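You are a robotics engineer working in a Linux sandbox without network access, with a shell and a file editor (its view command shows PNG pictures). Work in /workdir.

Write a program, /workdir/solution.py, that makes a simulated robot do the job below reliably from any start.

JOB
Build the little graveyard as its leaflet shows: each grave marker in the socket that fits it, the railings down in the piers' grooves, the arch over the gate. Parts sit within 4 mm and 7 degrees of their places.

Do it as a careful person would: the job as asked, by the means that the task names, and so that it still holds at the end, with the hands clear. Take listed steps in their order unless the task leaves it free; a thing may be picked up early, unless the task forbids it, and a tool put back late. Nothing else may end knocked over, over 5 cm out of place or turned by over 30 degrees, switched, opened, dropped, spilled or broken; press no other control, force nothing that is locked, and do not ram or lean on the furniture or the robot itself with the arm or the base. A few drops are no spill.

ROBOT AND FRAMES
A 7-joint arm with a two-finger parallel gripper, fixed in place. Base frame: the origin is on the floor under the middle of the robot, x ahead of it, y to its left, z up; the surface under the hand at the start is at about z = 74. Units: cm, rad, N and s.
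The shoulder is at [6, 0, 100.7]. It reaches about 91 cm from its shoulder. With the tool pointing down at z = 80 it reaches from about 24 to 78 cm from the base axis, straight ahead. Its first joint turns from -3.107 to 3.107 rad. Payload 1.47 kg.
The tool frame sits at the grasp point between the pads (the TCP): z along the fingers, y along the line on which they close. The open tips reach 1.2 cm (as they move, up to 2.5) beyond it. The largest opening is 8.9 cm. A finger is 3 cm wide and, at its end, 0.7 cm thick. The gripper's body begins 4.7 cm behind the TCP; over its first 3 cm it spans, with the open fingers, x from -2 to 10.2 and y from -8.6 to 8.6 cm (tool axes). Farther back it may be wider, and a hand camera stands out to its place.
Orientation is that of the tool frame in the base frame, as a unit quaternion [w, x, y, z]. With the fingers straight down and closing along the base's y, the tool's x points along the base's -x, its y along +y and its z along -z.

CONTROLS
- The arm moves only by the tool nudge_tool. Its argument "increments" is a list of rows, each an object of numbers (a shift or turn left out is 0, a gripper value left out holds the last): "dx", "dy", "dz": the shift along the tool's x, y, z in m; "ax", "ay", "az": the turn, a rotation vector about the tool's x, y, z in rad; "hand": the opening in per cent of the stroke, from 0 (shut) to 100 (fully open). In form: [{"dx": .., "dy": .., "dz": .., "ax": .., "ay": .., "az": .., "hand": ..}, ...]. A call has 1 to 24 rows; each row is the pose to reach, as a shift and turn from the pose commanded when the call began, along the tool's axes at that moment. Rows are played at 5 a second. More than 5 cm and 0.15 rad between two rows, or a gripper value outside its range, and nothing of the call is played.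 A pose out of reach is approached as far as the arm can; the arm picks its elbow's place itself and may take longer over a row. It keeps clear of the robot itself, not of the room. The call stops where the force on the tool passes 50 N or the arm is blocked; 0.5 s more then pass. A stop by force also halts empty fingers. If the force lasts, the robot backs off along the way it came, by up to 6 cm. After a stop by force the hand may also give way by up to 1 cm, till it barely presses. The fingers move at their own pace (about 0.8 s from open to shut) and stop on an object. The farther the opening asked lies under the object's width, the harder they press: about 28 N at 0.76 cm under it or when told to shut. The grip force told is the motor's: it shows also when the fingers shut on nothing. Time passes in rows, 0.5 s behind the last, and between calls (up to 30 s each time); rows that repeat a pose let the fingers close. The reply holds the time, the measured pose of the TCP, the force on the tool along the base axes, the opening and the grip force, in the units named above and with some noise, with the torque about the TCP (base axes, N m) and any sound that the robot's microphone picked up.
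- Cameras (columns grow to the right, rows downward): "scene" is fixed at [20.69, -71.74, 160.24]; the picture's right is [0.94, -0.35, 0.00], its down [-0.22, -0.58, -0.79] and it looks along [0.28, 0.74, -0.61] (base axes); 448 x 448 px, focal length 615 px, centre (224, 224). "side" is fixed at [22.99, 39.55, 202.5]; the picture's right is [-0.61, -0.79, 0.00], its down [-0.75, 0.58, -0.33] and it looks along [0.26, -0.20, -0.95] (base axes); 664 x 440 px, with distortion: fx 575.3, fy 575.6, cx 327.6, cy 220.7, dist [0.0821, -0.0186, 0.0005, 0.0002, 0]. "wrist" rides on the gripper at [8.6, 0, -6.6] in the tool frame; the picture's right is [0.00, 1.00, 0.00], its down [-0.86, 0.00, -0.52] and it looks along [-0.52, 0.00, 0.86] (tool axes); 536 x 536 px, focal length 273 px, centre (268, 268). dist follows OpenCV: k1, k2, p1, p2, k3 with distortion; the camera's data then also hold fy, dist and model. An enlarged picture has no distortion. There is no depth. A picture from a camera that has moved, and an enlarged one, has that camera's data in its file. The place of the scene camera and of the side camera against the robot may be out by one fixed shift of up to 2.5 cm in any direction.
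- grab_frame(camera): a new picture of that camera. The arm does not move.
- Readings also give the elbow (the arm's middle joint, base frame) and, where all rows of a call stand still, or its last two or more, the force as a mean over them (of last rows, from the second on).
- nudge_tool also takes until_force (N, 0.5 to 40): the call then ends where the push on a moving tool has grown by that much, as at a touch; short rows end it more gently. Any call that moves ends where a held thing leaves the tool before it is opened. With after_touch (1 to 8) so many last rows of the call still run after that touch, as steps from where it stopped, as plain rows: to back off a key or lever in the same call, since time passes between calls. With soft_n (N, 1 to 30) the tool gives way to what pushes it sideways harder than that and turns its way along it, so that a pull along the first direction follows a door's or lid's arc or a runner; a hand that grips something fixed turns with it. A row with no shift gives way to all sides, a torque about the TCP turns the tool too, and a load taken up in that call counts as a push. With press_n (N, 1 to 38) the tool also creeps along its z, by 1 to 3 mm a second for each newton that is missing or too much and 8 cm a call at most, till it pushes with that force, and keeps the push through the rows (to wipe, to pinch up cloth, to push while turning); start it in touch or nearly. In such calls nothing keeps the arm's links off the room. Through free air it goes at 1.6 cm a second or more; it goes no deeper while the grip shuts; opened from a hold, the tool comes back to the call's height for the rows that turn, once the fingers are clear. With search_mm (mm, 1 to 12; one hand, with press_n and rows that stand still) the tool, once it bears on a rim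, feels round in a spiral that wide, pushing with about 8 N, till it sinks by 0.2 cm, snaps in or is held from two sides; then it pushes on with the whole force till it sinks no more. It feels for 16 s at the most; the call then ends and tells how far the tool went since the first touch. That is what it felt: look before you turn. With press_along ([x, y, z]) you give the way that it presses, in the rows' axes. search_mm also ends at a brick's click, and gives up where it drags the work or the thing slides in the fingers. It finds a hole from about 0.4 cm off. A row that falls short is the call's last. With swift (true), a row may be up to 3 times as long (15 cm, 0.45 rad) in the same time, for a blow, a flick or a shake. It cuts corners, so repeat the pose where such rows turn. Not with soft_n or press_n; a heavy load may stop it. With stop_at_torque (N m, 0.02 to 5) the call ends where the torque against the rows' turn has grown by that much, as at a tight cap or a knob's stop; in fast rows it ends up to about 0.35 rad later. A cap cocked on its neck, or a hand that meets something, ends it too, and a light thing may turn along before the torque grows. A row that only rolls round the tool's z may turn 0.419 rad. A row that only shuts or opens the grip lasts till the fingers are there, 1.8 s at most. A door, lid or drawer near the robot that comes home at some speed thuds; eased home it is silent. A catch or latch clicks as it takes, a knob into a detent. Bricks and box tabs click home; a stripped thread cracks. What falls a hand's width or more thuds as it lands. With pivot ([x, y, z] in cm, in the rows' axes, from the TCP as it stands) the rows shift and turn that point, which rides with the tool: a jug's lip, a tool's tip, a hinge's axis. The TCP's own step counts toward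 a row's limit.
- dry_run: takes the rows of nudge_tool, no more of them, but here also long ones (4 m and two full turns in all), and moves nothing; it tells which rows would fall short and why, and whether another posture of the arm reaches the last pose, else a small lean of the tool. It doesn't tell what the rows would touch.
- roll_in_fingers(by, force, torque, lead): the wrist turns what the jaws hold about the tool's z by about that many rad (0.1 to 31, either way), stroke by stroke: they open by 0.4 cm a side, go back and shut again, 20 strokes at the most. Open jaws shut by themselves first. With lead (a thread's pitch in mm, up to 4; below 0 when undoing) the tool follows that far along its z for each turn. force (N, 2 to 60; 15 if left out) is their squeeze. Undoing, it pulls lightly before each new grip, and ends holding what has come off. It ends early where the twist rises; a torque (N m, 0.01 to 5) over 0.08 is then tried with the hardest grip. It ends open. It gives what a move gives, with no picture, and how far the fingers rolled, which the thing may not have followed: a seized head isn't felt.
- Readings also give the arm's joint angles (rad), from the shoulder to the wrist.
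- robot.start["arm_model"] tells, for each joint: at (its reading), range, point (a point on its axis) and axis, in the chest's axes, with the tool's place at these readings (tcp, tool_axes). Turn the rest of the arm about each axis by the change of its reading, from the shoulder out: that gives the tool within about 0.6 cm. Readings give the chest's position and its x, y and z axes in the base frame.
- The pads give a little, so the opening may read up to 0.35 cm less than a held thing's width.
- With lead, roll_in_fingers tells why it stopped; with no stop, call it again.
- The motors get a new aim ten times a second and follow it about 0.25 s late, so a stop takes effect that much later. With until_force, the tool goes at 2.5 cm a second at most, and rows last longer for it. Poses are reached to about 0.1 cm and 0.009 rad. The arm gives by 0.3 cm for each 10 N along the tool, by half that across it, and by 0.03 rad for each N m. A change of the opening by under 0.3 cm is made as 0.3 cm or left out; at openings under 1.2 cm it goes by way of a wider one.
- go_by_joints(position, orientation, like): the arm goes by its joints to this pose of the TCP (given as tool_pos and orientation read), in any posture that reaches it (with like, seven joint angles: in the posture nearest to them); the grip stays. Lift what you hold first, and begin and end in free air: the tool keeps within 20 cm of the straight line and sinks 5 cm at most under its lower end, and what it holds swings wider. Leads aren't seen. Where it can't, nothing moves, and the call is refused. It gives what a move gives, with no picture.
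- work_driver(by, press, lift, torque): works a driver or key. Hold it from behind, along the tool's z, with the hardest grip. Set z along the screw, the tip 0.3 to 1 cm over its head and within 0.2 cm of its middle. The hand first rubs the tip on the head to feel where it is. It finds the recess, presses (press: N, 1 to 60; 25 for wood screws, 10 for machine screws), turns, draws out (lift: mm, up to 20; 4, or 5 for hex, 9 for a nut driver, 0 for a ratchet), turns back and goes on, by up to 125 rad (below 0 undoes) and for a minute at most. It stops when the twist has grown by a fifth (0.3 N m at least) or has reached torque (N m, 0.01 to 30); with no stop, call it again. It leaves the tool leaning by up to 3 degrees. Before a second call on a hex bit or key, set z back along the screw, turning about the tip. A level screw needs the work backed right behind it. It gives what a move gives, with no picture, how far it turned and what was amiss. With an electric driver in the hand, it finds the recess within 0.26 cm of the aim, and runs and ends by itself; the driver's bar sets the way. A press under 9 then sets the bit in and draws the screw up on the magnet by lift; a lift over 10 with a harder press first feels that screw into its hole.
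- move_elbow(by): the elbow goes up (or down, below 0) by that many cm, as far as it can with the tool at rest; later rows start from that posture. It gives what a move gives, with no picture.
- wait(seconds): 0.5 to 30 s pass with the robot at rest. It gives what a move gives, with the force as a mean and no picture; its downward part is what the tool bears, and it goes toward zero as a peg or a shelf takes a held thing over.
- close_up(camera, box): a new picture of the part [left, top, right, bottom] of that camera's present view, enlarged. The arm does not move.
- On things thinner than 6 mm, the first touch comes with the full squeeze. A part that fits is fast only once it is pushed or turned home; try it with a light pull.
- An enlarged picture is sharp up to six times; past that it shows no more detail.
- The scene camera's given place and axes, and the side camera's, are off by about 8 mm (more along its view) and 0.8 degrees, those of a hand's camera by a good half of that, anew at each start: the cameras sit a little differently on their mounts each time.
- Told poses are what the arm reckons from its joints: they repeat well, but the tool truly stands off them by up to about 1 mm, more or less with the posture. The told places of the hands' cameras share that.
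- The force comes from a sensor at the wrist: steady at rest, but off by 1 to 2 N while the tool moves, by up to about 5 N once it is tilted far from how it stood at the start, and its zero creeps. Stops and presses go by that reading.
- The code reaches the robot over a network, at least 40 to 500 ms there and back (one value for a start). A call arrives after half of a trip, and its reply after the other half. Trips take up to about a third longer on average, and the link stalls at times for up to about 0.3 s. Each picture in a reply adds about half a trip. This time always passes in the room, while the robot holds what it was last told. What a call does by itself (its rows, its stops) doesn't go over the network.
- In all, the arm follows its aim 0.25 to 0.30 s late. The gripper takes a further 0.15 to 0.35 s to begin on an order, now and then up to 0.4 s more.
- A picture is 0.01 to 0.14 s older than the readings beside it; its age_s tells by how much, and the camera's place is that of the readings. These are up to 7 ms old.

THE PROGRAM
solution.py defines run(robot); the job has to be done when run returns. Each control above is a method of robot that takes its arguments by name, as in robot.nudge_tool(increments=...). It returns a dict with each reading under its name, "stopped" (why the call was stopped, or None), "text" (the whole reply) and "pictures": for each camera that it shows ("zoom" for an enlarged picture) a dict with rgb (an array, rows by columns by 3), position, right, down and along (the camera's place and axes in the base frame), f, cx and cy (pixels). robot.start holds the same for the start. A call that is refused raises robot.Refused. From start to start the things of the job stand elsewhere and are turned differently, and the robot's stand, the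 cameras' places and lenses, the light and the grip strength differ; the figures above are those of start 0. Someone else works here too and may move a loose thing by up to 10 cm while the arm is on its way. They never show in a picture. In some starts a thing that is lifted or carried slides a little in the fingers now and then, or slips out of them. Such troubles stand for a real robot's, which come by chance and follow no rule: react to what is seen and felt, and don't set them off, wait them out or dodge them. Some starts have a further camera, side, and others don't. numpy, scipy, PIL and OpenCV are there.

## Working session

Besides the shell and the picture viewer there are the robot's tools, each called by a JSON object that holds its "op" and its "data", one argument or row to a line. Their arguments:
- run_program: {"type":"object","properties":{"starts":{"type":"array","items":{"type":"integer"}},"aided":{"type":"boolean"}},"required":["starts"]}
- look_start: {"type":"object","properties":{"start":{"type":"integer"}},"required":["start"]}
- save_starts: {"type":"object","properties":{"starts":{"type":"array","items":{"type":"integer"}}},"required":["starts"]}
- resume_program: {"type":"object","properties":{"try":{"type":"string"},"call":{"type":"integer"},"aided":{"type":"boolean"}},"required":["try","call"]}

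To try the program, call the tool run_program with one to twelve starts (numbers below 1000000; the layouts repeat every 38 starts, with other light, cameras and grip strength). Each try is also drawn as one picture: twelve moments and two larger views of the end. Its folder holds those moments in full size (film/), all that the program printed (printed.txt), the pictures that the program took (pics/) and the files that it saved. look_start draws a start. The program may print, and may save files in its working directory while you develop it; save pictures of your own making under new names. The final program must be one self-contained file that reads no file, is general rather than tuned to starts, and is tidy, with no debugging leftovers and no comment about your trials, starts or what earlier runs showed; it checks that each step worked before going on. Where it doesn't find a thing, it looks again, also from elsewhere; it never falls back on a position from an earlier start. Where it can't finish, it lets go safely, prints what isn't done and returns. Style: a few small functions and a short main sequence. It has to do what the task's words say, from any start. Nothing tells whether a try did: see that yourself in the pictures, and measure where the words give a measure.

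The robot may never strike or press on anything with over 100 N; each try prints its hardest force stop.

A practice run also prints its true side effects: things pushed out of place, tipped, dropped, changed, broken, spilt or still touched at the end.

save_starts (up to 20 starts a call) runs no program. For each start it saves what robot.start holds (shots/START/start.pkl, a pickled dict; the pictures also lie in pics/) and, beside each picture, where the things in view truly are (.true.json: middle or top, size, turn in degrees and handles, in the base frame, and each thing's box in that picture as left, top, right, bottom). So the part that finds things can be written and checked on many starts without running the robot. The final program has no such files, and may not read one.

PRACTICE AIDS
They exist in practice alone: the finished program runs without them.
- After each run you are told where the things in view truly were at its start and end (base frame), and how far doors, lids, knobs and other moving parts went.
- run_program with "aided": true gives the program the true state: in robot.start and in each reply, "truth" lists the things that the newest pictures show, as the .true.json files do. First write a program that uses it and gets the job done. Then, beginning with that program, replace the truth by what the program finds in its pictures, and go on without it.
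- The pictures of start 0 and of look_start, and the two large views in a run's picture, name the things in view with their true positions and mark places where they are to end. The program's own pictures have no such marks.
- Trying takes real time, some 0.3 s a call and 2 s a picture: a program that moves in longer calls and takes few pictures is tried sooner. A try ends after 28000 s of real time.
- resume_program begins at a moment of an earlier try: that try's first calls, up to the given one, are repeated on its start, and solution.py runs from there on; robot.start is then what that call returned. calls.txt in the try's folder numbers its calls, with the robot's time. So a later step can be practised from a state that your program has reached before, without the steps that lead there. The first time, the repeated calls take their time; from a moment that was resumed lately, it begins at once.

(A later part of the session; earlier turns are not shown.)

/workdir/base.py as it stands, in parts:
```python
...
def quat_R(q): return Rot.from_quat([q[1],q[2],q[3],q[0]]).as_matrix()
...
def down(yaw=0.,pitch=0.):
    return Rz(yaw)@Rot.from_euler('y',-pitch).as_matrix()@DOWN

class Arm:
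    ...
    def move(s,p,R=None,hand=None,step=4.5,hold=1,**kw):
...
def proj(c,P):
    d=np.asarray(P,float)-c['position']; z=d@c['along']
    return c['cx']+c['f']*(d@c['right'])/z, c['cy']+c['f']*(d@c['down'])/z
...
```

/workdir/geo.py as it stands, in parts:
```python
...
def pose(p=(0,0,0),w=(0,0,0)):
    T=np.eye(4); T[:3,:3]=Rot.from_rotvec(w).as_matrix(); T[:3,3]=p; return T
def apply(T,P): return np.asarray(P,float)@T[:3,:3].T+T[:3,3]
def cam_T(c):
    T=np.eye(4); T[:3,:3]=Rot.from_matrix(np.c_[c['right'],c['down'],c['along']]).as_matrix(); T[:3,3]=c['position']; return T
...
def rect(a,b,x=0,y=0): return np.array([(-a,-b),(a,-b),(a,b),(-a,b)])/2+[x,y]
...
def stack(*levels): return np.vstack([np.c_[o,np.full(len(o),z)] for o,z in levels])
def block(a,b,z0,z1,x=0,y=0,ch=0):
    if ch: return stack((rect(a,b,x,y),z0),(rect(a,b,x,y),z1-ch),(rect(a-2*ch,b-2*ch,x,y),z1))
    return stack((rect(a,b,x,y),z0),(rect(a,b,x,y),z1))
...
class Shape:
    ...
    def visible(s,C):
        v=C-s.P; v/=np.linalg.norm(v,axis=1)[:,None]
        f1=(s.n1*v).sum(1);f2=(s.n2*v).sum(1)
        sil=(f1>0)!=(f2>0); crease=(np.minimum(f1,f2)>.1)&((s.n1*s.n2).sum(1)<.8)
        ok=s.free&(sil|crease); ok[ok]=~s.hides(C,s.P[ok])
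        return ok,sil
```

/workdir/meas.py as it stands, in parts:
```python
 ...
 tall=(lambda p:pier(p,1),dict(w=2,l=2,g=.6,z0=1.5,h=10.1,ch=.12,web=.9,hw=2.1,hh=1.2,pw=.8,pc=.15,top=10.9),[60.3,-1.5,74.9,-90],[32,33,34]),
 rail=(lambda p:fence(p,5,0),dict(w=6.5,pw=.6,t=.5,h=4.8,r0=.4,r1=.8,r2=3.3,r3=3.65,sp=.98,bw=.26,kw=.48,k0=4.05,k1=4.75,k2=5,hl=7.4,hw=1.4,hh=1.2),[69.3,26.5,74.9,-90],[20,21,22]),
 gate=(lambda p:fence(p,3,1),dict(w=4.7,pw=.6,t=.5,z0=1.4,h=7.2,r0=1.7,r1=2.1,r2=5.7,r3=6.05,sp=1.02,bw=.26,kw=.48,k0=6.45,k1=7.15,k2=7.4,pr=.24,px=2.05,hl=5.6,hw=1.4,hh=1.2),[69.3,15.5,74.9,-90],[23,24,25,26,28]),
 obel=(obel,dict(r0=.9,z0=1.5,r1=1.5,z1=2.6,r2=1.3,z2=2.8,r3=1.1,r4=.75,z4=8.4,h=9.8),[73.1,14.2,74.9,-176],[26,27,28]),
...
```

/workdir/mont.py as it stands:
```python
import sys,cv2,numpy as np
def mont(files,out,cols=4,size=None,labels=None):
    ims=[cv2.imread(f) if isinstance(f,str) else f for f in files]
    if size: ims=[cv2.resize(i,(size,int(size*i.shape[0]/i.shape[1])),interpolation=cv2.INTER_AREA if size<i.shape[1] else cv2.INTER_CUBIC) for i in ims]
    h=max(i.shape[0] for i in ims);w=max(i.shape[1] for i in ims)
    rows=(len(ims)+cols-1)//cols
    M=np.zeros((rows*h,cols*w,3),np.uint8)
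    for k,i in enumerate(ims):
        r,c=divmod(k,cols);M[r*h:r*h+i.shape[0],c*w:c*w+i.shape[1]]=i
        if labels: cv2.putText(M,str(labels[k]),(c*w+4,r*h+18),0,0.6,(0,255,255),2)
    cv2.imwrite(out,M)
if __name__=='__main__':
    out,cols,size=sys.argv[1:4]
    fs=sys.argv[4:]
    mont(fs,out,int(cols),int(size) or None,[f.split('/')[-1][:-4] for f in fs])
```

View /workdir/v/b.png

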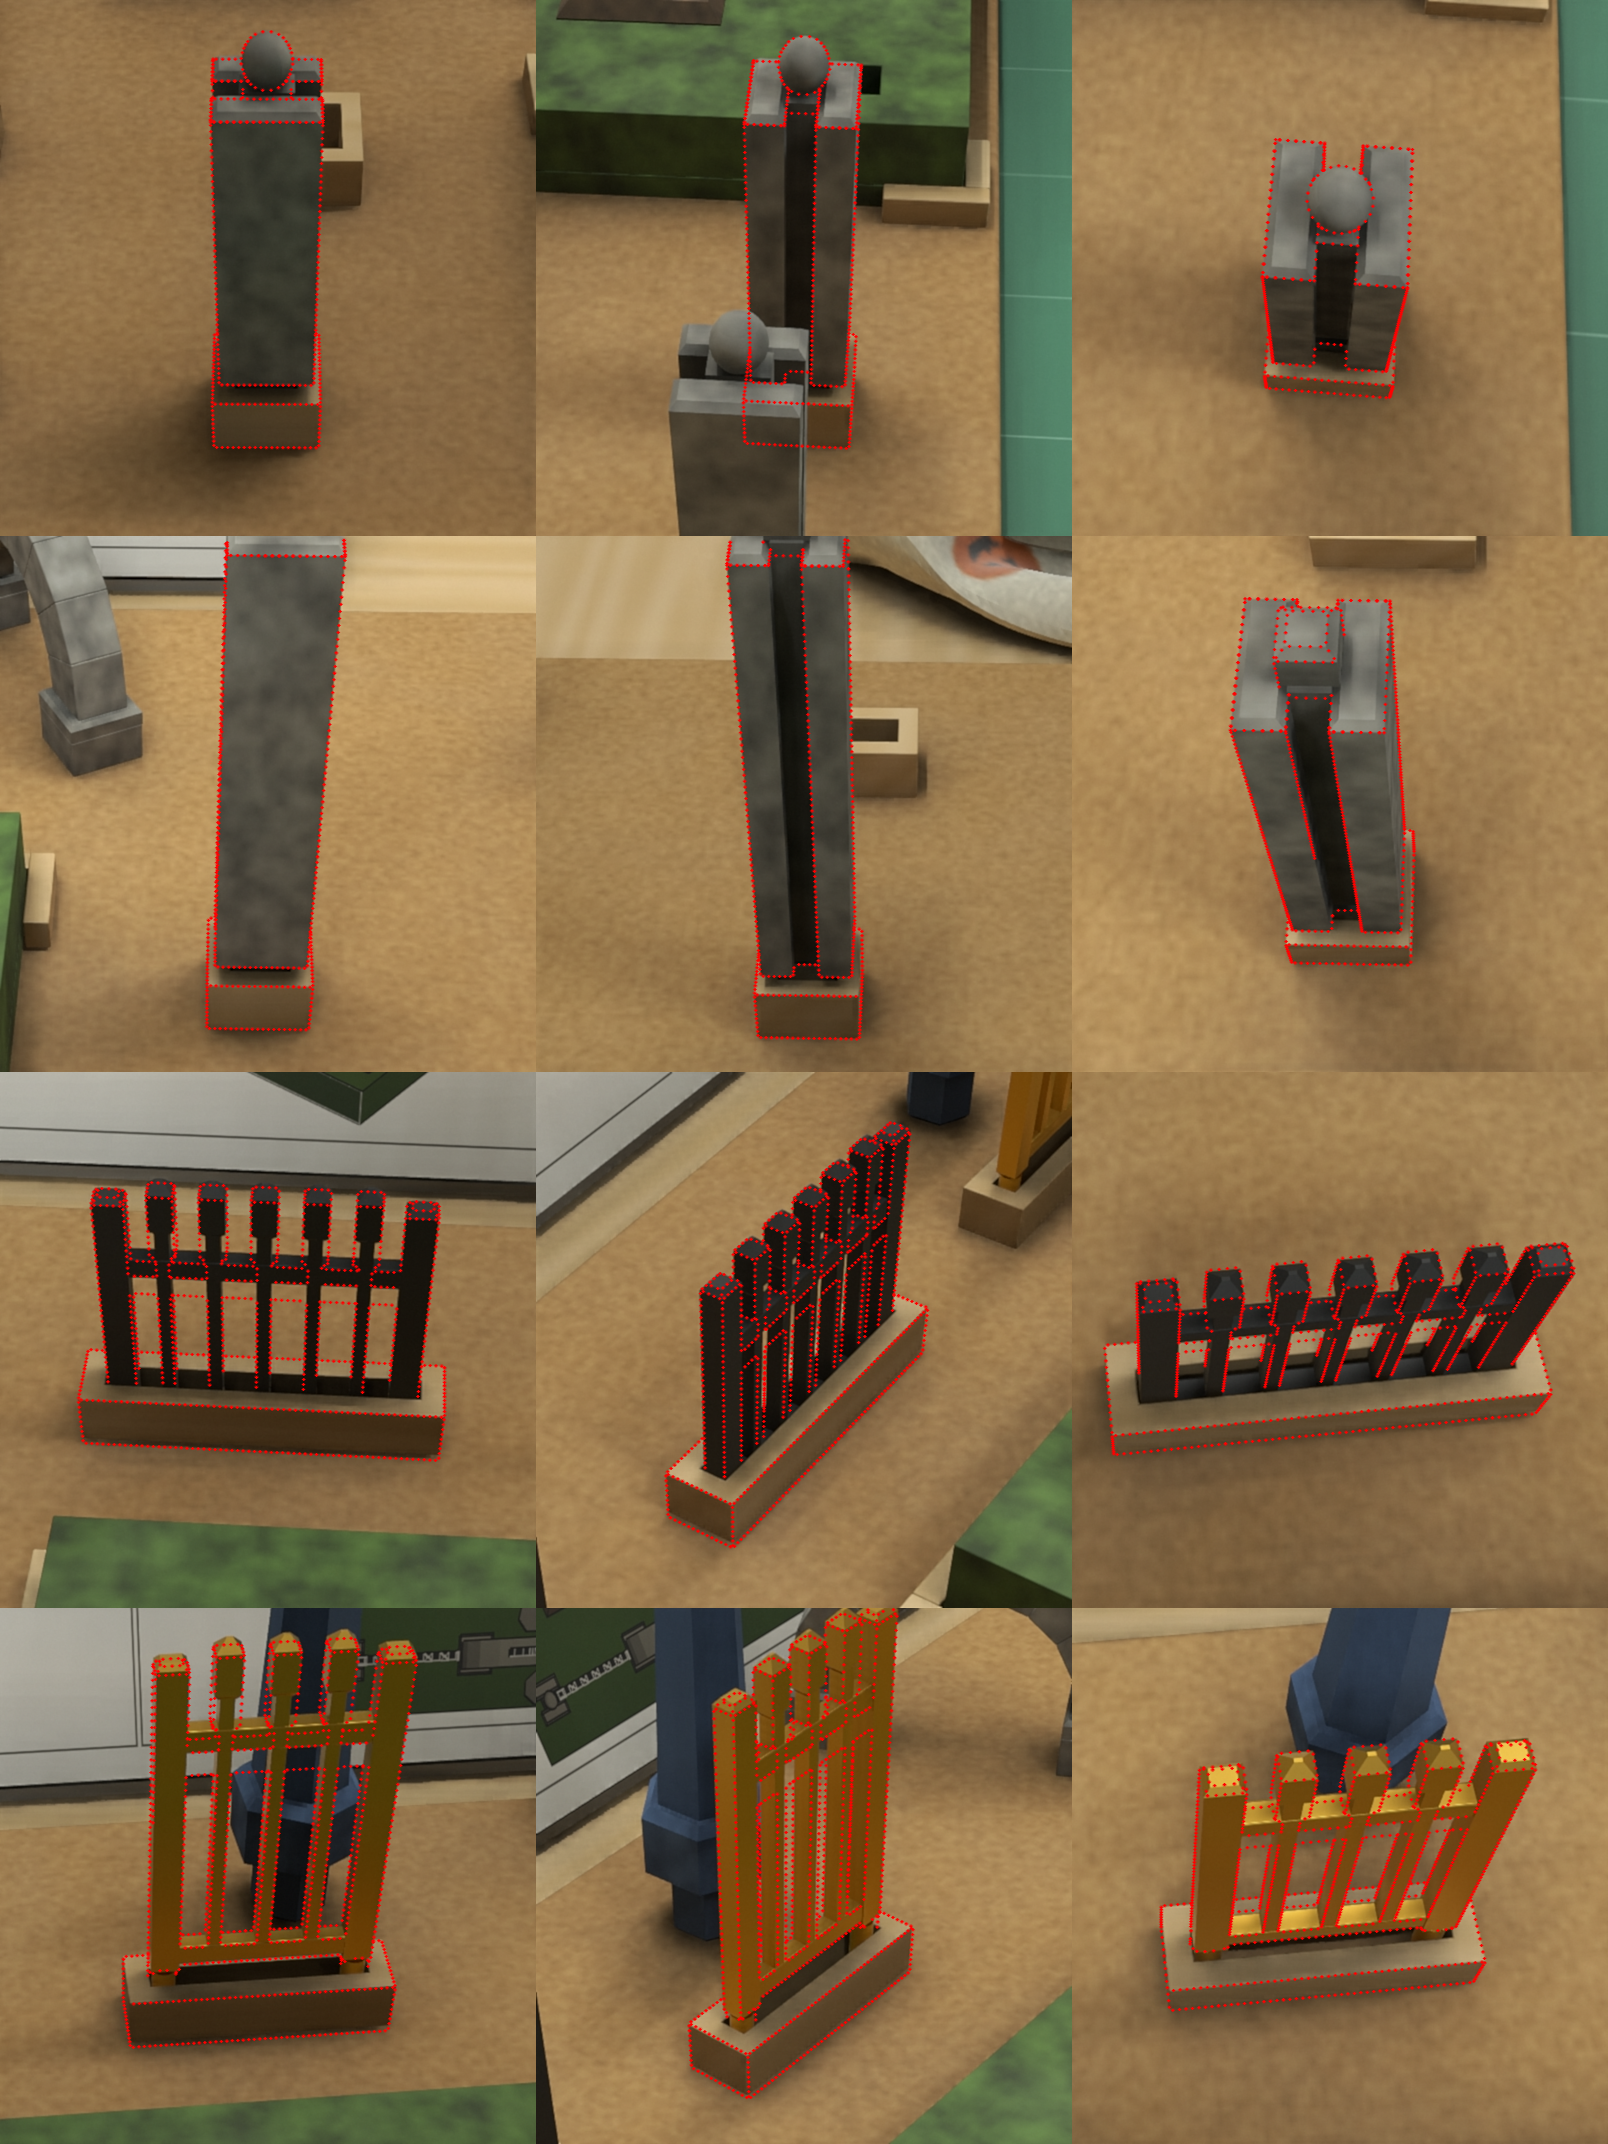

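View /workdir/v/a.png

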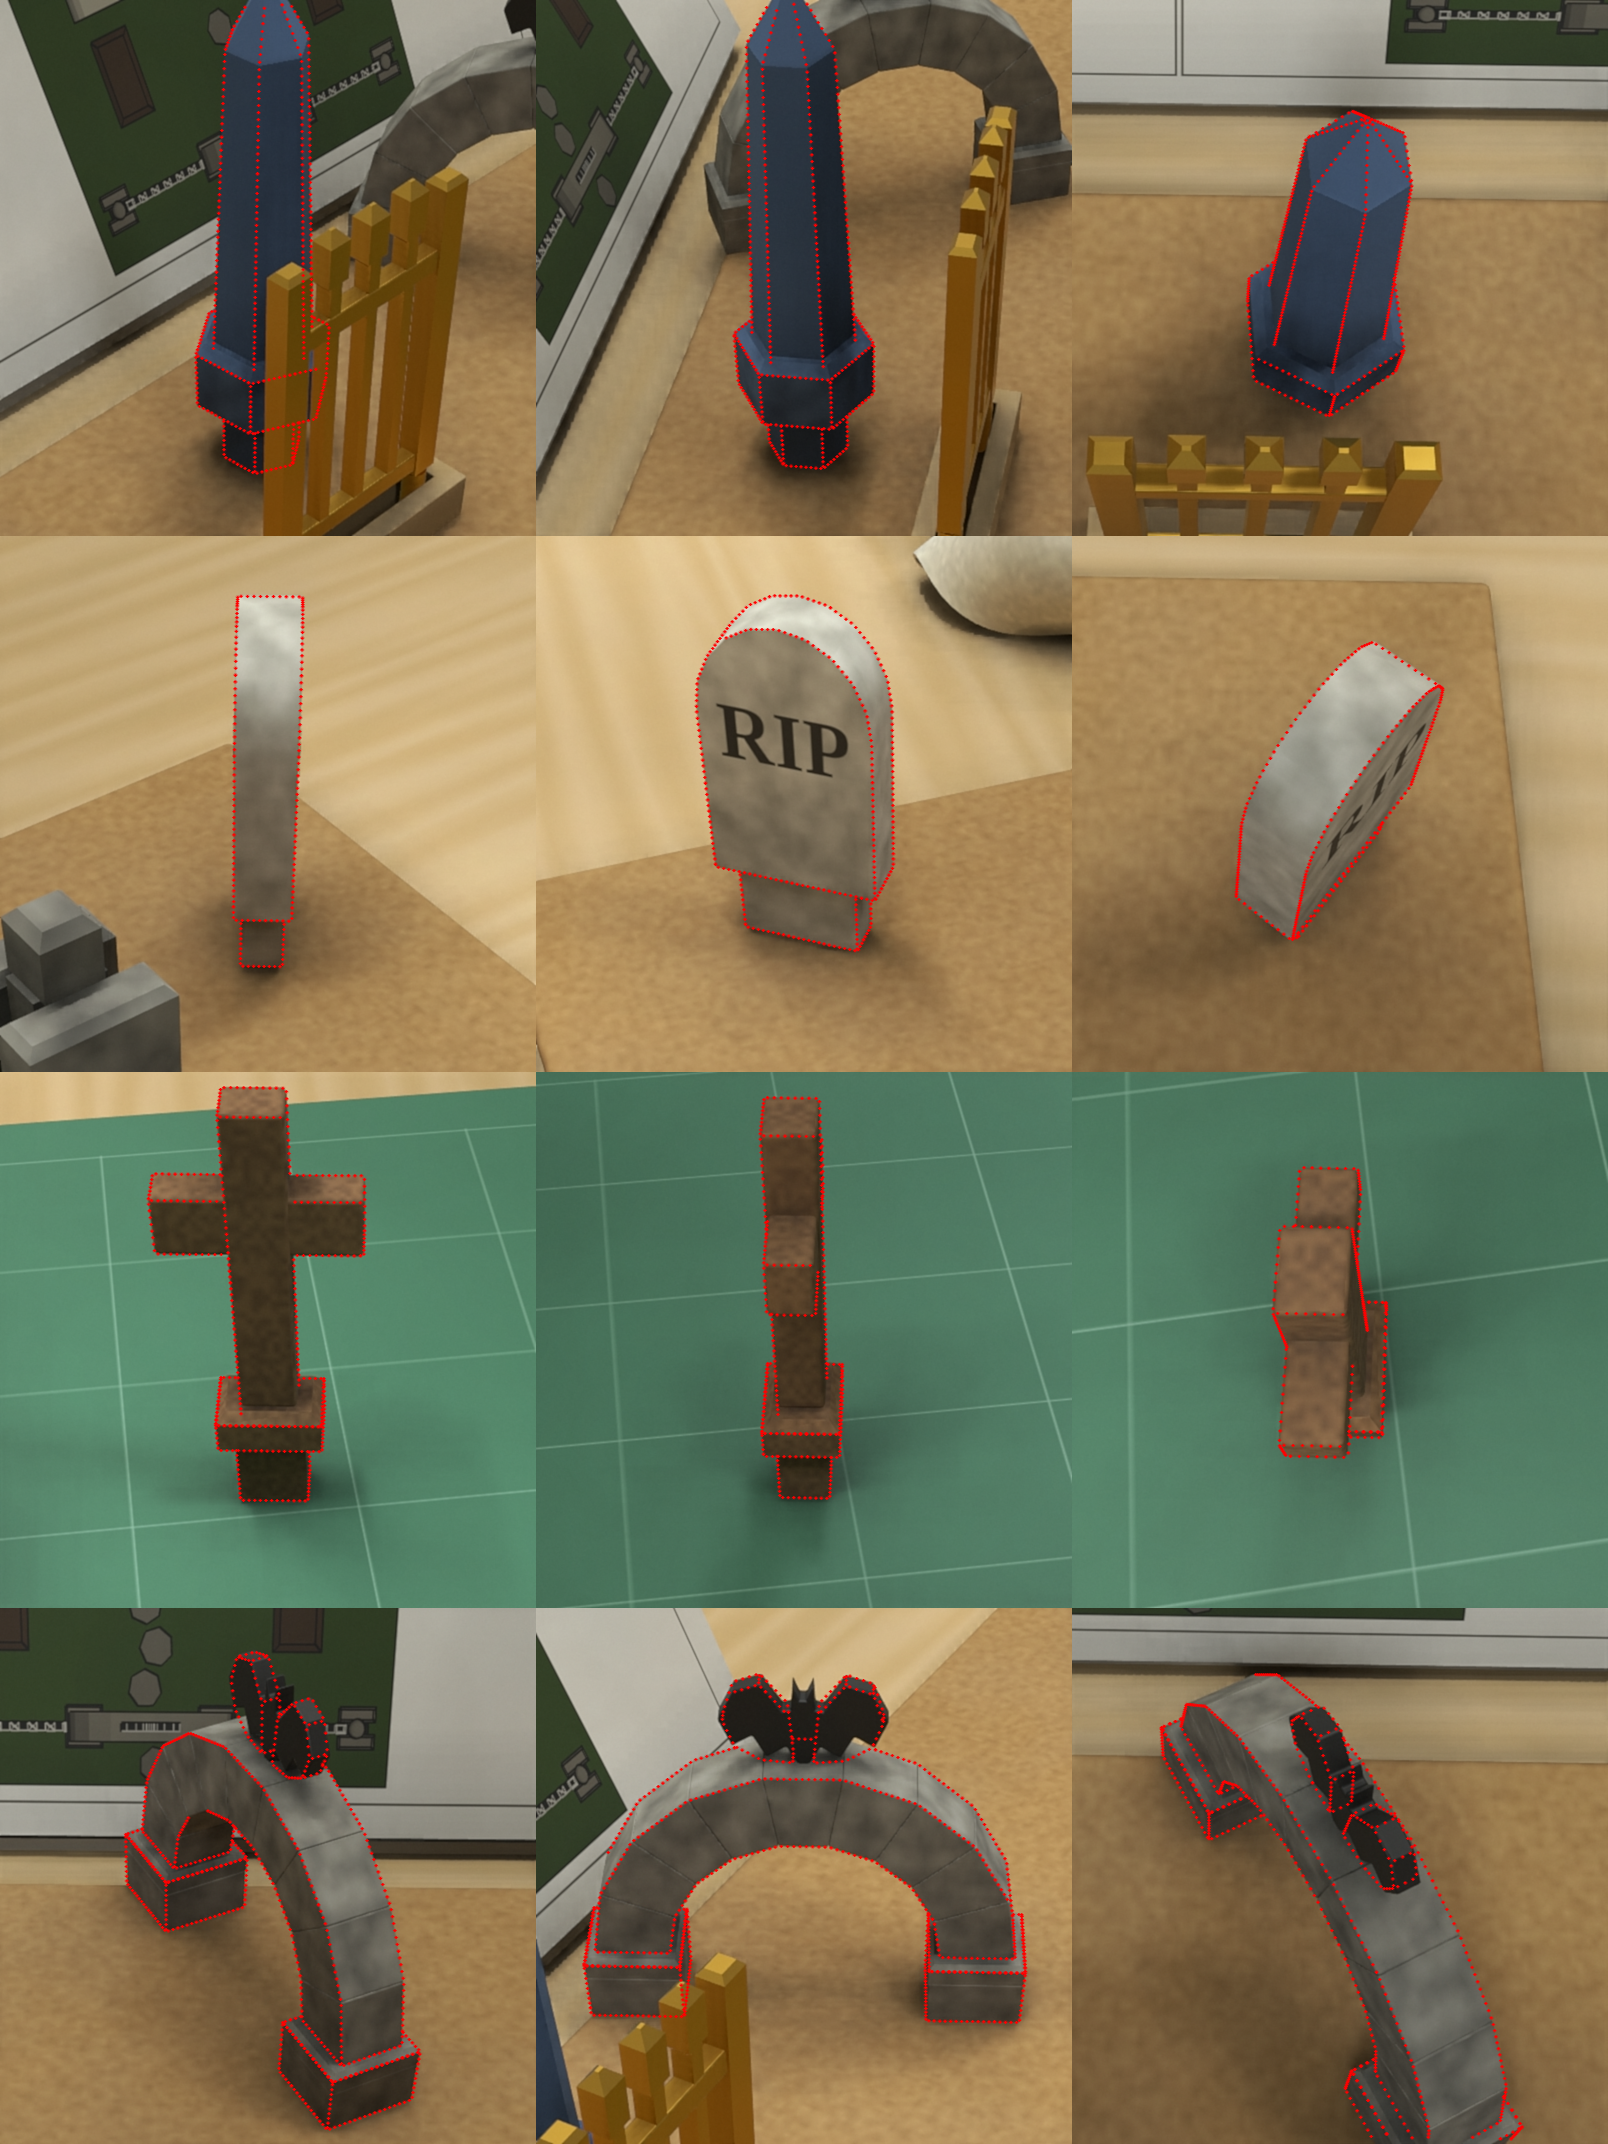

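```bash
cd /workdir; sed -i 's/h=4.8,r0=.4,r1=.8,r2=3.3,r3=3.65/h=5.05,r0=.4,r1=.8,r2=3.6,r3=4.0/; s/k0=4.05,k1=4.75,k2=5,hl=7.4,hw=1.4/k0=4.4,k1=5.0,k2=5.25,hl=7.6,hw=1.6/; s/z0=1.4,h=7.2,r0=1.7,r1=2.1,r2=5.7,r3=6.05/z0=1.4,h=7.45,r0=1.6,r1=2.0,r2=6.0,r3=6.4/; s/k0=6.45,k1=7.15,k2=7.4,pr=.24,px=2.05,hl=5.6,hw=1.4/k0=6.8,k1=7.4,k2=7.65,pr=.24,px=2.05,hl=5.7,hw=1.6/' meas.py; python3 meas.py rail gate
cat base.py > solution.py; cat >> solution.py <<'E'

def run(robot):
    a=Arm(robot); log=[]
    sc=robot.start['pictures']['scene']
    az=np.arctan2(0+71.7,45-20.7)
    def shot(name):
        u,v=proj(sc,np.array(a.last['tool_pos'])+[0,0,9]); h=95
        z=robot.close_up(camera='scene',box=[int(u-h),int(v-h),int(u+h),int(v+h)])
        log.append(dict(name=name,o={k:v for k,v in a.last.items() if k not in('truth','pictures')},pic=z['pictures']['zoom']))
        print(name,a.last['width'])
    a.move([42,-10,100],down(-.5))
    for yaw in (az-np.pi/2,az-np.pi):
        a.move([42,-10,92],down(yaw))
        for hand in (100,40,0):
            a.move(a.p,hand=hand,hold=6); shot(f'{yaw:.2f} {hand}')
    for hand in (10,20,30,50,70,90):
        o=a.move(a.p,hand=hand,hold=5); print(hand,o['width'])
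        z=robot.grab_frame(camera='wrist')
        log.append(dict(name='w%d'%hand,o={k:v for k,v in a.last.items() if k not in('truth','pictures')},pic=z['pictures']['wrist']))
    a.move([52,10,100],down(-np.pi/2))
    o=a.move([52,10,92],down(-np.pi/2)); print(a.p,o['tool_pos'],o['orientation'])
    for k in range(3): o=robot.wait(seconds=.5); print('wait',o['tool_pos'],o['wrist_force'])
    for d in ([.02,0,0],[.02,0,0],[.02,0,0],[.02,0,0],[-.02,0,0],[-.02,0,0],[-.02,0,0],[-.02,0,0],[0,.03,0],[0,.03,0],[0,.03,0],[0,-.03,0],[0,-.03,0],[0,-.03,0],[0,0,-1],[0,0,-1],[0,0,1],[0,0,1],[1,0,0],[-1,0,0],[0,1,0],[0,-1,0]):
        o=a.move(a.p+d); print(a.p.round(3),(np.array(o['tool_pos'])-a.p).round(3),o['orientation'],o['t'],o['wrist_force'])
    print(robot.dry_run(increments=[dict(dx=0.1),dict(dy=-.3),dict(dy=.3)]))
    o=robot.go_by_joints(position=[50,0,100],orientation=[0,.7071,-.7071,0],like=[0,0,0,2,0,1.2,1.5]); print(o['text'])
    pickle.dump(log,open('log.pkl','wb'))
E
```

```text
rail [69.56 26.47 74.9 ] -90.0 w=6.482 pw=0.601 t=0.435 h=5.124 r0=0.400 r1=0.809 r2=3.571 r3=3.920 sp=0.980 bw=0.260 kw=0.500 k0=4.514 k1=5.232 k2=5.447 hl=7.586 hw=1.622 hh=1.108 [ 0.6  0.1 -4.1  0.1 -0.5 -3.6] 0.5
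gate [69.48 15.47 74.94] -90.2 w=4.725 pw=0.620 t=0.422 z0=1.354 h=7.508 r0=1.545 r1=1.915 r2=5.954 r3=6.315 sp=1.025 bw=0.267 kw=0.510 k0=6.904 k1=7.620 k2=7.830 pr=0.297 px=2.085 hl=5.670 hw=1.607 hh=1.098 [ 0.   1.1 -0.7  1.   0.5  0.8  0.2  2.4 -0.   1.3] 0.56
```

{"op": "run_program", "data": {
  "starts": [0],
  "aided": true
}}

```text
start 0: the program ran to its end; ended at 76 s after 56 calls; force stops 0; side effects: none; picture: runs/007_start0/film.png
truly, at the start (base frame, cm): short corner pier middle [51.3, 37.5, 79.0], turned -90.0 degrees; tall gate pier middle [60.8, 45.5, 80.3], turned 0.0 degrees; tall gate pier middle [60.3, -1.5, 80.3], turned -90.0 degrees; short corner pier middle [51.8, 45.0, 79.0], turned 0.0 degrees; fence railing middle [69.3, 38.5, 77.4], turned -90.0 degrees; fence railing middle [69.3, 26.5, 77.4], turned -90.0 degrees; graveyard gate middle [69.3, 15.5, 78.6], turned -90.0 degrees; gate arch middle [73.1, 4.4, 78.0], turned -152.0 degrees; round headstone middle [70.4, -12.2, 78.3], turned -37.0 degrees; pointed obelisk middle [73.1, 14.2, 79.8], turned -176.0 degrees; grave cross middle [39.6, 6.1, 78.1], turned 171.0 degrees; graveyard ground middle [55.8, 17.0, 76.2], turned -90.0 degrees; little graveyard board middle [61.8, 17.0, 75.0], turned -90.0 degrees
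truly, at the end (base frame, cm): short corner pier middle [51.3, 37.5, 79.0], turned -90.0 degrees; tall gate pier middle [60.8, 45.5, 80.3], turned 0.0 degrees; tall gate pier middle [60.3, -1.5, 80.3], turned -90.0 degrees; short corner pier middle [51.8, 45.0, 79.0], turned 0.0 degrees; fence railing middle [69.3, 38.5, 77.4], turned -90.0 degrees; fence railing middle [69.3, 26.5, 77.4], turned -90.0 degrees; graveyard gate middle [69.3, 15.5, 78.6], turned -90.0 degrees; gate arch middle [73.1, 4.4, 78.0], turned -152.0 degrees; round headstone middle [70.4, -12.2, 78.3], turned -37.0 degrees; pointed obelisk middle [73.1, 14.2, 79.8], turned -176.0 degrees; grave cross middle [39.6, 6.1, 78.1], turned 171.0 degrees; graveyard ground middle [55.8, 17.0, 76.2], turned -90.0 degrees; little graveyard board middle [61.8, 17.0, 75.0], turned -90.0 degrees; tea towel middle [54.8, -30.3, 76.0], its own corners [[54.1, -43.6, 74.1], [60.7, -32.1, 74.2], [49.1, -19.8, 74.1], [52.0, -38.8, 75.9]], 23% lying open
'tilt': 0, 'foot_top_z': [74.9, 83.1]}, {'name': 'tall gate pier', 'centre': [60.8, 45.5, 80.3], 'size': [2.0, 2.0, 10.9], 'yaw': 0.0, 'tilt': 0, 'foot_top_z': [74.9, 85.8]}, {'name': 'tall gate pier', 'centre': [60.3, -1.5, 80.3], 'size': [2.0, 2.0, 10.9], 'yaw': -90.0, 'tilt': 0, 'foot_top_z': [74.9, 85.8]}, {'name': 'short corner pier', 'centre': [51.8, 45.0, 79.0], 'size': [2.0, 2.0, 8.2], 'yaw': 0.0, 'tilt': 0, 'foot_top_z': [74.9, 83.1]}, {'name': 'fence railing', 'centre': [69.3, 38.5, 77.4], 'size': [6.5, 0.5, 5.0], 'yaw': -90.0, 'tilt': 0, 'foot_top_z': [74.9, 79.9]}, {'name': 'fence railing', 'centre': [69.3, 26.5, 77.4], 'size': [6.5, 0.5, 5.0], 'yaw': -90.0, 'tilt': 0, 'foot_top_z': [74.9, 79.9]}, {'name': 'graveyard gate', 'centre': [69.3, 15.5, 78.6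], 'size': [4.7, 0.5, 7.4], 'yaw': -90.0, 'tilt': 0, 'foot_top_z': [74.9, 82.3]}, {'name': 'gate arch', 'centre': [73.1, 4.4, 78.0], 'size': [9.2, 2.0, 6.3], 'yaw': -152.0, 'tilt': 0, 'foot_top_z': [74.9, 81.2]}, {'name': 'round headstone', 'centre': [70.4, -12.2, 78.3], 'size': [3.6, 1.2, 6.8], 'yaw': -37.0, 'tilt': 0, 'foot_top_z': [74.9, 81.7]}, {'name': 'pointed obelisk', 'centre': [73.1, 14.2, 79.8], 'size': [3.0, 2.6, 9.8], 'yaw': -176.0, 'tilt': 0, 'foot_top_z': [74.9, 84.7]}, {'name': 'grave cross', 'centre': [39.6, 6.1, 78.1], 'size': [4.0, 1.6, 8.2], 'yaw': 171.0, 'tilt': 0, 'foot_top_z': [74.0, 82.2]}, {'name': 'graveyard ground', 'centre': [55.8, 17.0, 76.2], 'size': [26.0, 16.0, 2.6], 'yaw': -90.0, 'tilt': 0, 'foot_top_z': [74.9, 77.5]}, {'name': 'little graveyard board', 'centre': [61.8, 17.0, 75.0], 'size': [66.0, 30.0, 2.1], 'yaw': -90.0, 'tilt': 0, 'foot_top_z': [74.0, 76.1]}, {'name': 'little graveyard leaflet', 'centre': [88.8, 17.0, 87.3], 'size': [42.0, 19.3, 26.5], 'yaw': -90.0, 'tilt': 0, 'foot_top_z': [74.0, 100.5]}, {'name': 'tea towel', 'centre': [54.8, -30.3, 76.0], 'corners': [[47.2, -40.2, 75.9], [61.2, -40.7, 74.8], [61.9, -23.4, 75.8], [50.2, -17.0, 74.1]], 'top_z': 81.6, 'own_corners': [[54.1, -43.6, 74.1], [60.7, -32.1, 74.2], [49.1, -19.8, 74.1], [52.0, -38.8, 75.9]], 'lies_open': 0.23}], 'pictures': {}}
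t: 75.9
tool_pos: [50.01, -0.05, 100.03]
orientation: [0.001, -0.706, 0.708, 0.001]
wrist_force: [-0.1, 0.0, 0.0]
ft_torque: [-0.01, 0.0, 0.0]
width: 8.01
grasp_force: 0.0
joint angles: [0.065, -0.119, -0.065, 2.075, -0.005, 1.183, 1.576]
elbow: [7.79, -0.17, 130.41]
chest position: [0.0, -0.0, 100.7]
chest axes: [[1.0, 0.0, 0.0], [0.0, 1.0, 0.0], [0.0, 0.0, 1.0]]
```

```bash
cd /workdir; cut -c1-420 runs/007_start0/printed.txt | head -45; python3 -c "
from mont import mont
import pickle,cv2
L=pickle.load(open('runs/007_start0/log.pkl','rb'))
ims=[l['pic']['rgb'][:,:,::-1].copy() for l in L]
lab=[f\"{i} {l['name']}\" for i,l in enumerate(L)]
mont(ims[:9],'v/a.png',3,536,lab[:9])
"
```

```text
-0.33 100 8.88
-0.33 40 3.57
-0.33 0 0.0
-1.90 100 8.88
-1.90 40 3.57
-1.90 0 0.0
10 0.99
20 1.8
30 2.67
50 4.47
70 6.21
90 8.01
[52. 10. 92.] [51.91, 9.99, 92.0] [0.001, 0.708, 0.706, 0.001]
wait [51.92, 10.0, 92.04] [-0.1, -0.1, -0.1]
wait [51.92, 10.0, 92.03] [0.0, -0.1, -0.1]
wait [51.92, 10.0, 92.03] [0.0, -0.2, -0.1]
[52.02 10.   92.  ] [-0.1   0.    0.03] [0.001, 0.708, 0.706, 0.001] 48.7 [0.0, -0.2, 0.0]
[52.04 10.   92.  ] [-0.01 -0.08  0.03] [0.001, 0.708, 0.706, 0.001] 49.8 [-0.1, -0.1, -0.1]
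[52.06 10.   92.  ] [-0.04 -0.07  0.03] [0.001, 0.708, 0.706, 0.001] 50.9 [0.1, -0.1, 0.1]
[52.08 10.   92.  ] [-0.06 -0.07  0.03] [0.001, 0.708, 0.706, 0.001] 52.0 [0.0, -0.2, -0.1]
[52.06 10.   92.  ] [-0.04 -0.07  0.03] [0.001, 0.708, 0.706, 0.001] 53.0 [0.0, -0.1, 0.0]
[52.04 10.   92.  ] [-0.02 -0.07  0.03] [0.001, 0.708, 0.706, 0.001] 54.1 [-0.1, 0.0, -0.1]
[52.02 10.   92.  ] [ 0.   -0.07  0.03] [0.001, 0.708, 0.706, 0.001] 55.2 [-0.1, -0.1, 0.0]
[52. 10. 92.] [-0.08 -0.02  0.03] [0.001, 0.708, 0.706, 0.001] 56.3 [-0.1, -0.1, 0.0]
[52.   10.03 92.  ] [-0.07 -0.06  0.03] [0.001, 0.708, 0.706, 0.001] 57.4 [0.0, 0.0, -0.2]
[52.   10.06 92.  ] [-0.04  0.02  0.03] [0.001, 0.708, 0.706, 0.001] 58.5 [-0.1, -0.2, 0.0]
[52.   10.09 92.  ] [-0.05 -0.02  0.03] [0.001, 0.708, 0.706, 0.001] 59.6 [-0.1, -0.1, 0.0]
[52.   10.06 92.  ] [-0.05  0.01  0.03] [0.001, 0.708, 0.706, 0.001] 60.7 [-0.2, -0.2, 0.0]
[52.   10.03 92.  ] [-0.05  0.04  0.03] [0.001, 0.708, 0.706, 0.001] 61.8 [-0.1, -0.2, 0.1]
[52. 10. 92.] [-0.07 -0.03  0.02] [0.001, 0.708, 0.706, 0.001] 62.9 [0.0, -0.1, -0.1]
[52. 10. 91.] [-0.06  0.    0.03] [0.001, 0.708, 0.706, -0.001] 64.0 [0.0, -0.1, 0.0]
[52. 10. 90.] [-0.06 -0.02 -0.05] [0.001, 0.708, 0.706, -0.001] 65.0 [-0.1, 0.0, 0.1]
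[52. 10. 91.] [-0.07 -0.02  0.  ] [0.001, 0.708, 0.706, -0.001] 66.1 [0.0, 0.0, -0.3]
[52. 10. 92.] [ 0.02  0.01 -0.03] [0.001, 0.708, 0.706, -0.001] 67.2 [0.0, -0.1, -0.2]
[53. 10. 92.] [-0.03  0.   -0.04] [0.001, 0.708, 0.706, -0.001] 68.3 [0.0, -0.2, 0.0]
[52. 10. 92.] [ 0.   -0.03 -0.05] [0.001, 0.708, 0.706, 0.0] 69.4 [0.1, 0.1, 0.0]
[52. 11. 92.] [-0.05 -0.03 -0.05] [0.001, 0.708, 0.706, -0.001] 70.5 [0.0, 0.1, 0.0]
[52. 10. 92.] [-0.09 -0.05 -0.05] [0.001, 0.708, 0.706, -0.001] 71.6 [-0.3, 0.0, -0.2]
{'stopped': None, 'text': 'would fall short: row 3 (row 3: the arm is stretched; short by 6.2 cm and 0.0 rad; no clear posture reaches the last pose from here; it does with the tool turned by [0.0, -0.524, 0.0] rad about the base axes)', 'would fall short': 'row 3 (row 3: the arm is stretched; short by 6.2 cm and 0.0 rad; no clear posture reaches the last pose from here; it does with the tool turned by [0.0, -0.524, 
t: 75.9
tool_pos: [50.01, -0.05, 100.03]
orientation: [0.001, -0.706, 0.708, 0.001]
wrist_force: [-0.1, 0.0, 0.0]
ft_torque: [-0.01, 0.0, 0.0]
width: 8.01
```

View /workdir/v/a.png

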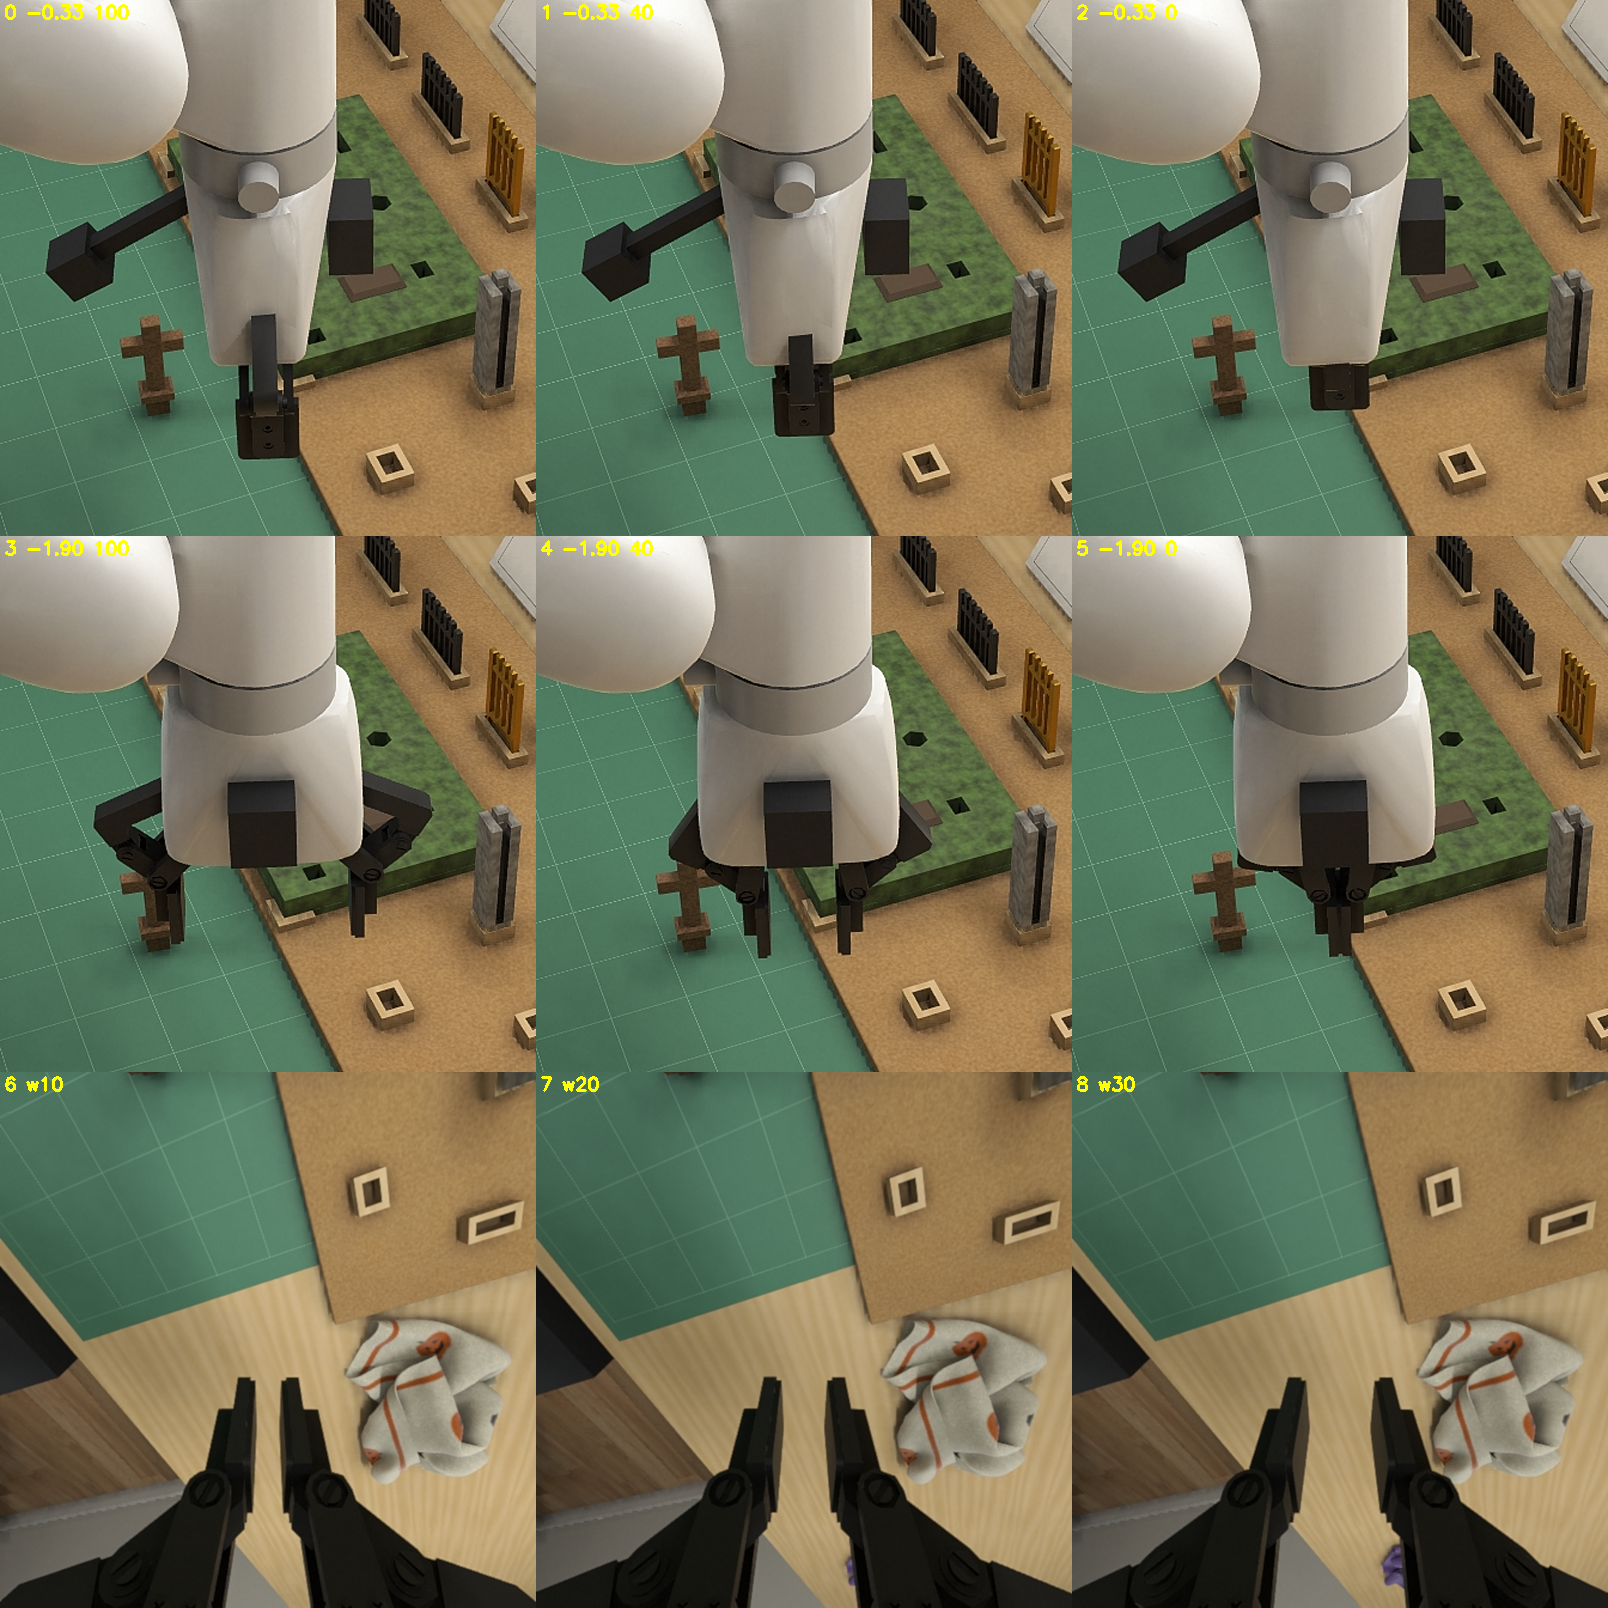

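```bash
cd /workdir; cat > grip.py <<'E'
from geo import *
from mont import mont
from base import quat_R
L=pickle.load(open('runs/007_start0/log.pkl','rb')); cal=np.load('cal0.npy'); X=pose(cal[:3],cal[3:6])
def tip(w): return -2.95+np.sqrt(5.5**2-(w/2-.9)**2)
def hand(w):
    t=tip(w);S=[]
    for s in(-1,1):
        S+=[block(3,.7,t-4,t,0,s*(w/2+.35)),block(3,1.2,t-4,t-1.5,0,s*(w/2+.6)),
            stack((rect(3,1.8,0,s*(w/2+.9)),t-4),(rect(3,3.4,0,s*(w/2+1.7)),t-5.6),(rect(3,4.2,0,s*(w/2+2.1)),t-6.5),(rect(3,4.2,0,s*(w/2+2.1)),t-7.5))]
    S+=[stack((rect(4.2,9.6),-4.7),(rect(7.4,9.6),-14)),block(2.2,3.2,-12.5,-8.3,-4.7),apply(pose([8.6,0,-6.6],[0,-.545,0]),block(2.6,2.6,-2.6,0)),stack((rect(1,1,9),-8),(rect(1,1,3.5),-13))]
    return S
out=[]
for i in (0,3,4,5,6,10):
    l=L[i];c=l['pic'];T=cam_T(c)
    H=np.eye(4);H[:3,:3]=quat_R(l['o']['orientation']);H[:3,3]=l['o']['tool_pos']
    if i>=6: T=T@X
    sh=Shape(hand(l['o']['width']),.12); C=apply(np.linalg.inv(H),T[:3,3])
    if i>=6: sh=Shape(hand(l['o']['width'])[:7],.06)
    ok,_=sh.visible(C); im=c['rgb'][:,:,::-1].copy(); im=((im/255)**.6*255).astype('u1')
    uv=proj(c,T,apply(H,sh.P[ok]))
    if i<6: uv+=np.array(eval(open('off.txt').read()))
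    for u in uv:
        if abs(u).max()<1e3: cv2.circle(im,tuple((u*8).astype(int)),5,(0,0,255),-1,cv2.LINE_AA,3)
    out.append(im)
mont(out,'v/a.png',3)
E
echo "[0,0]" > off.txt; python3 grip.py
```

```text
(no output)
```

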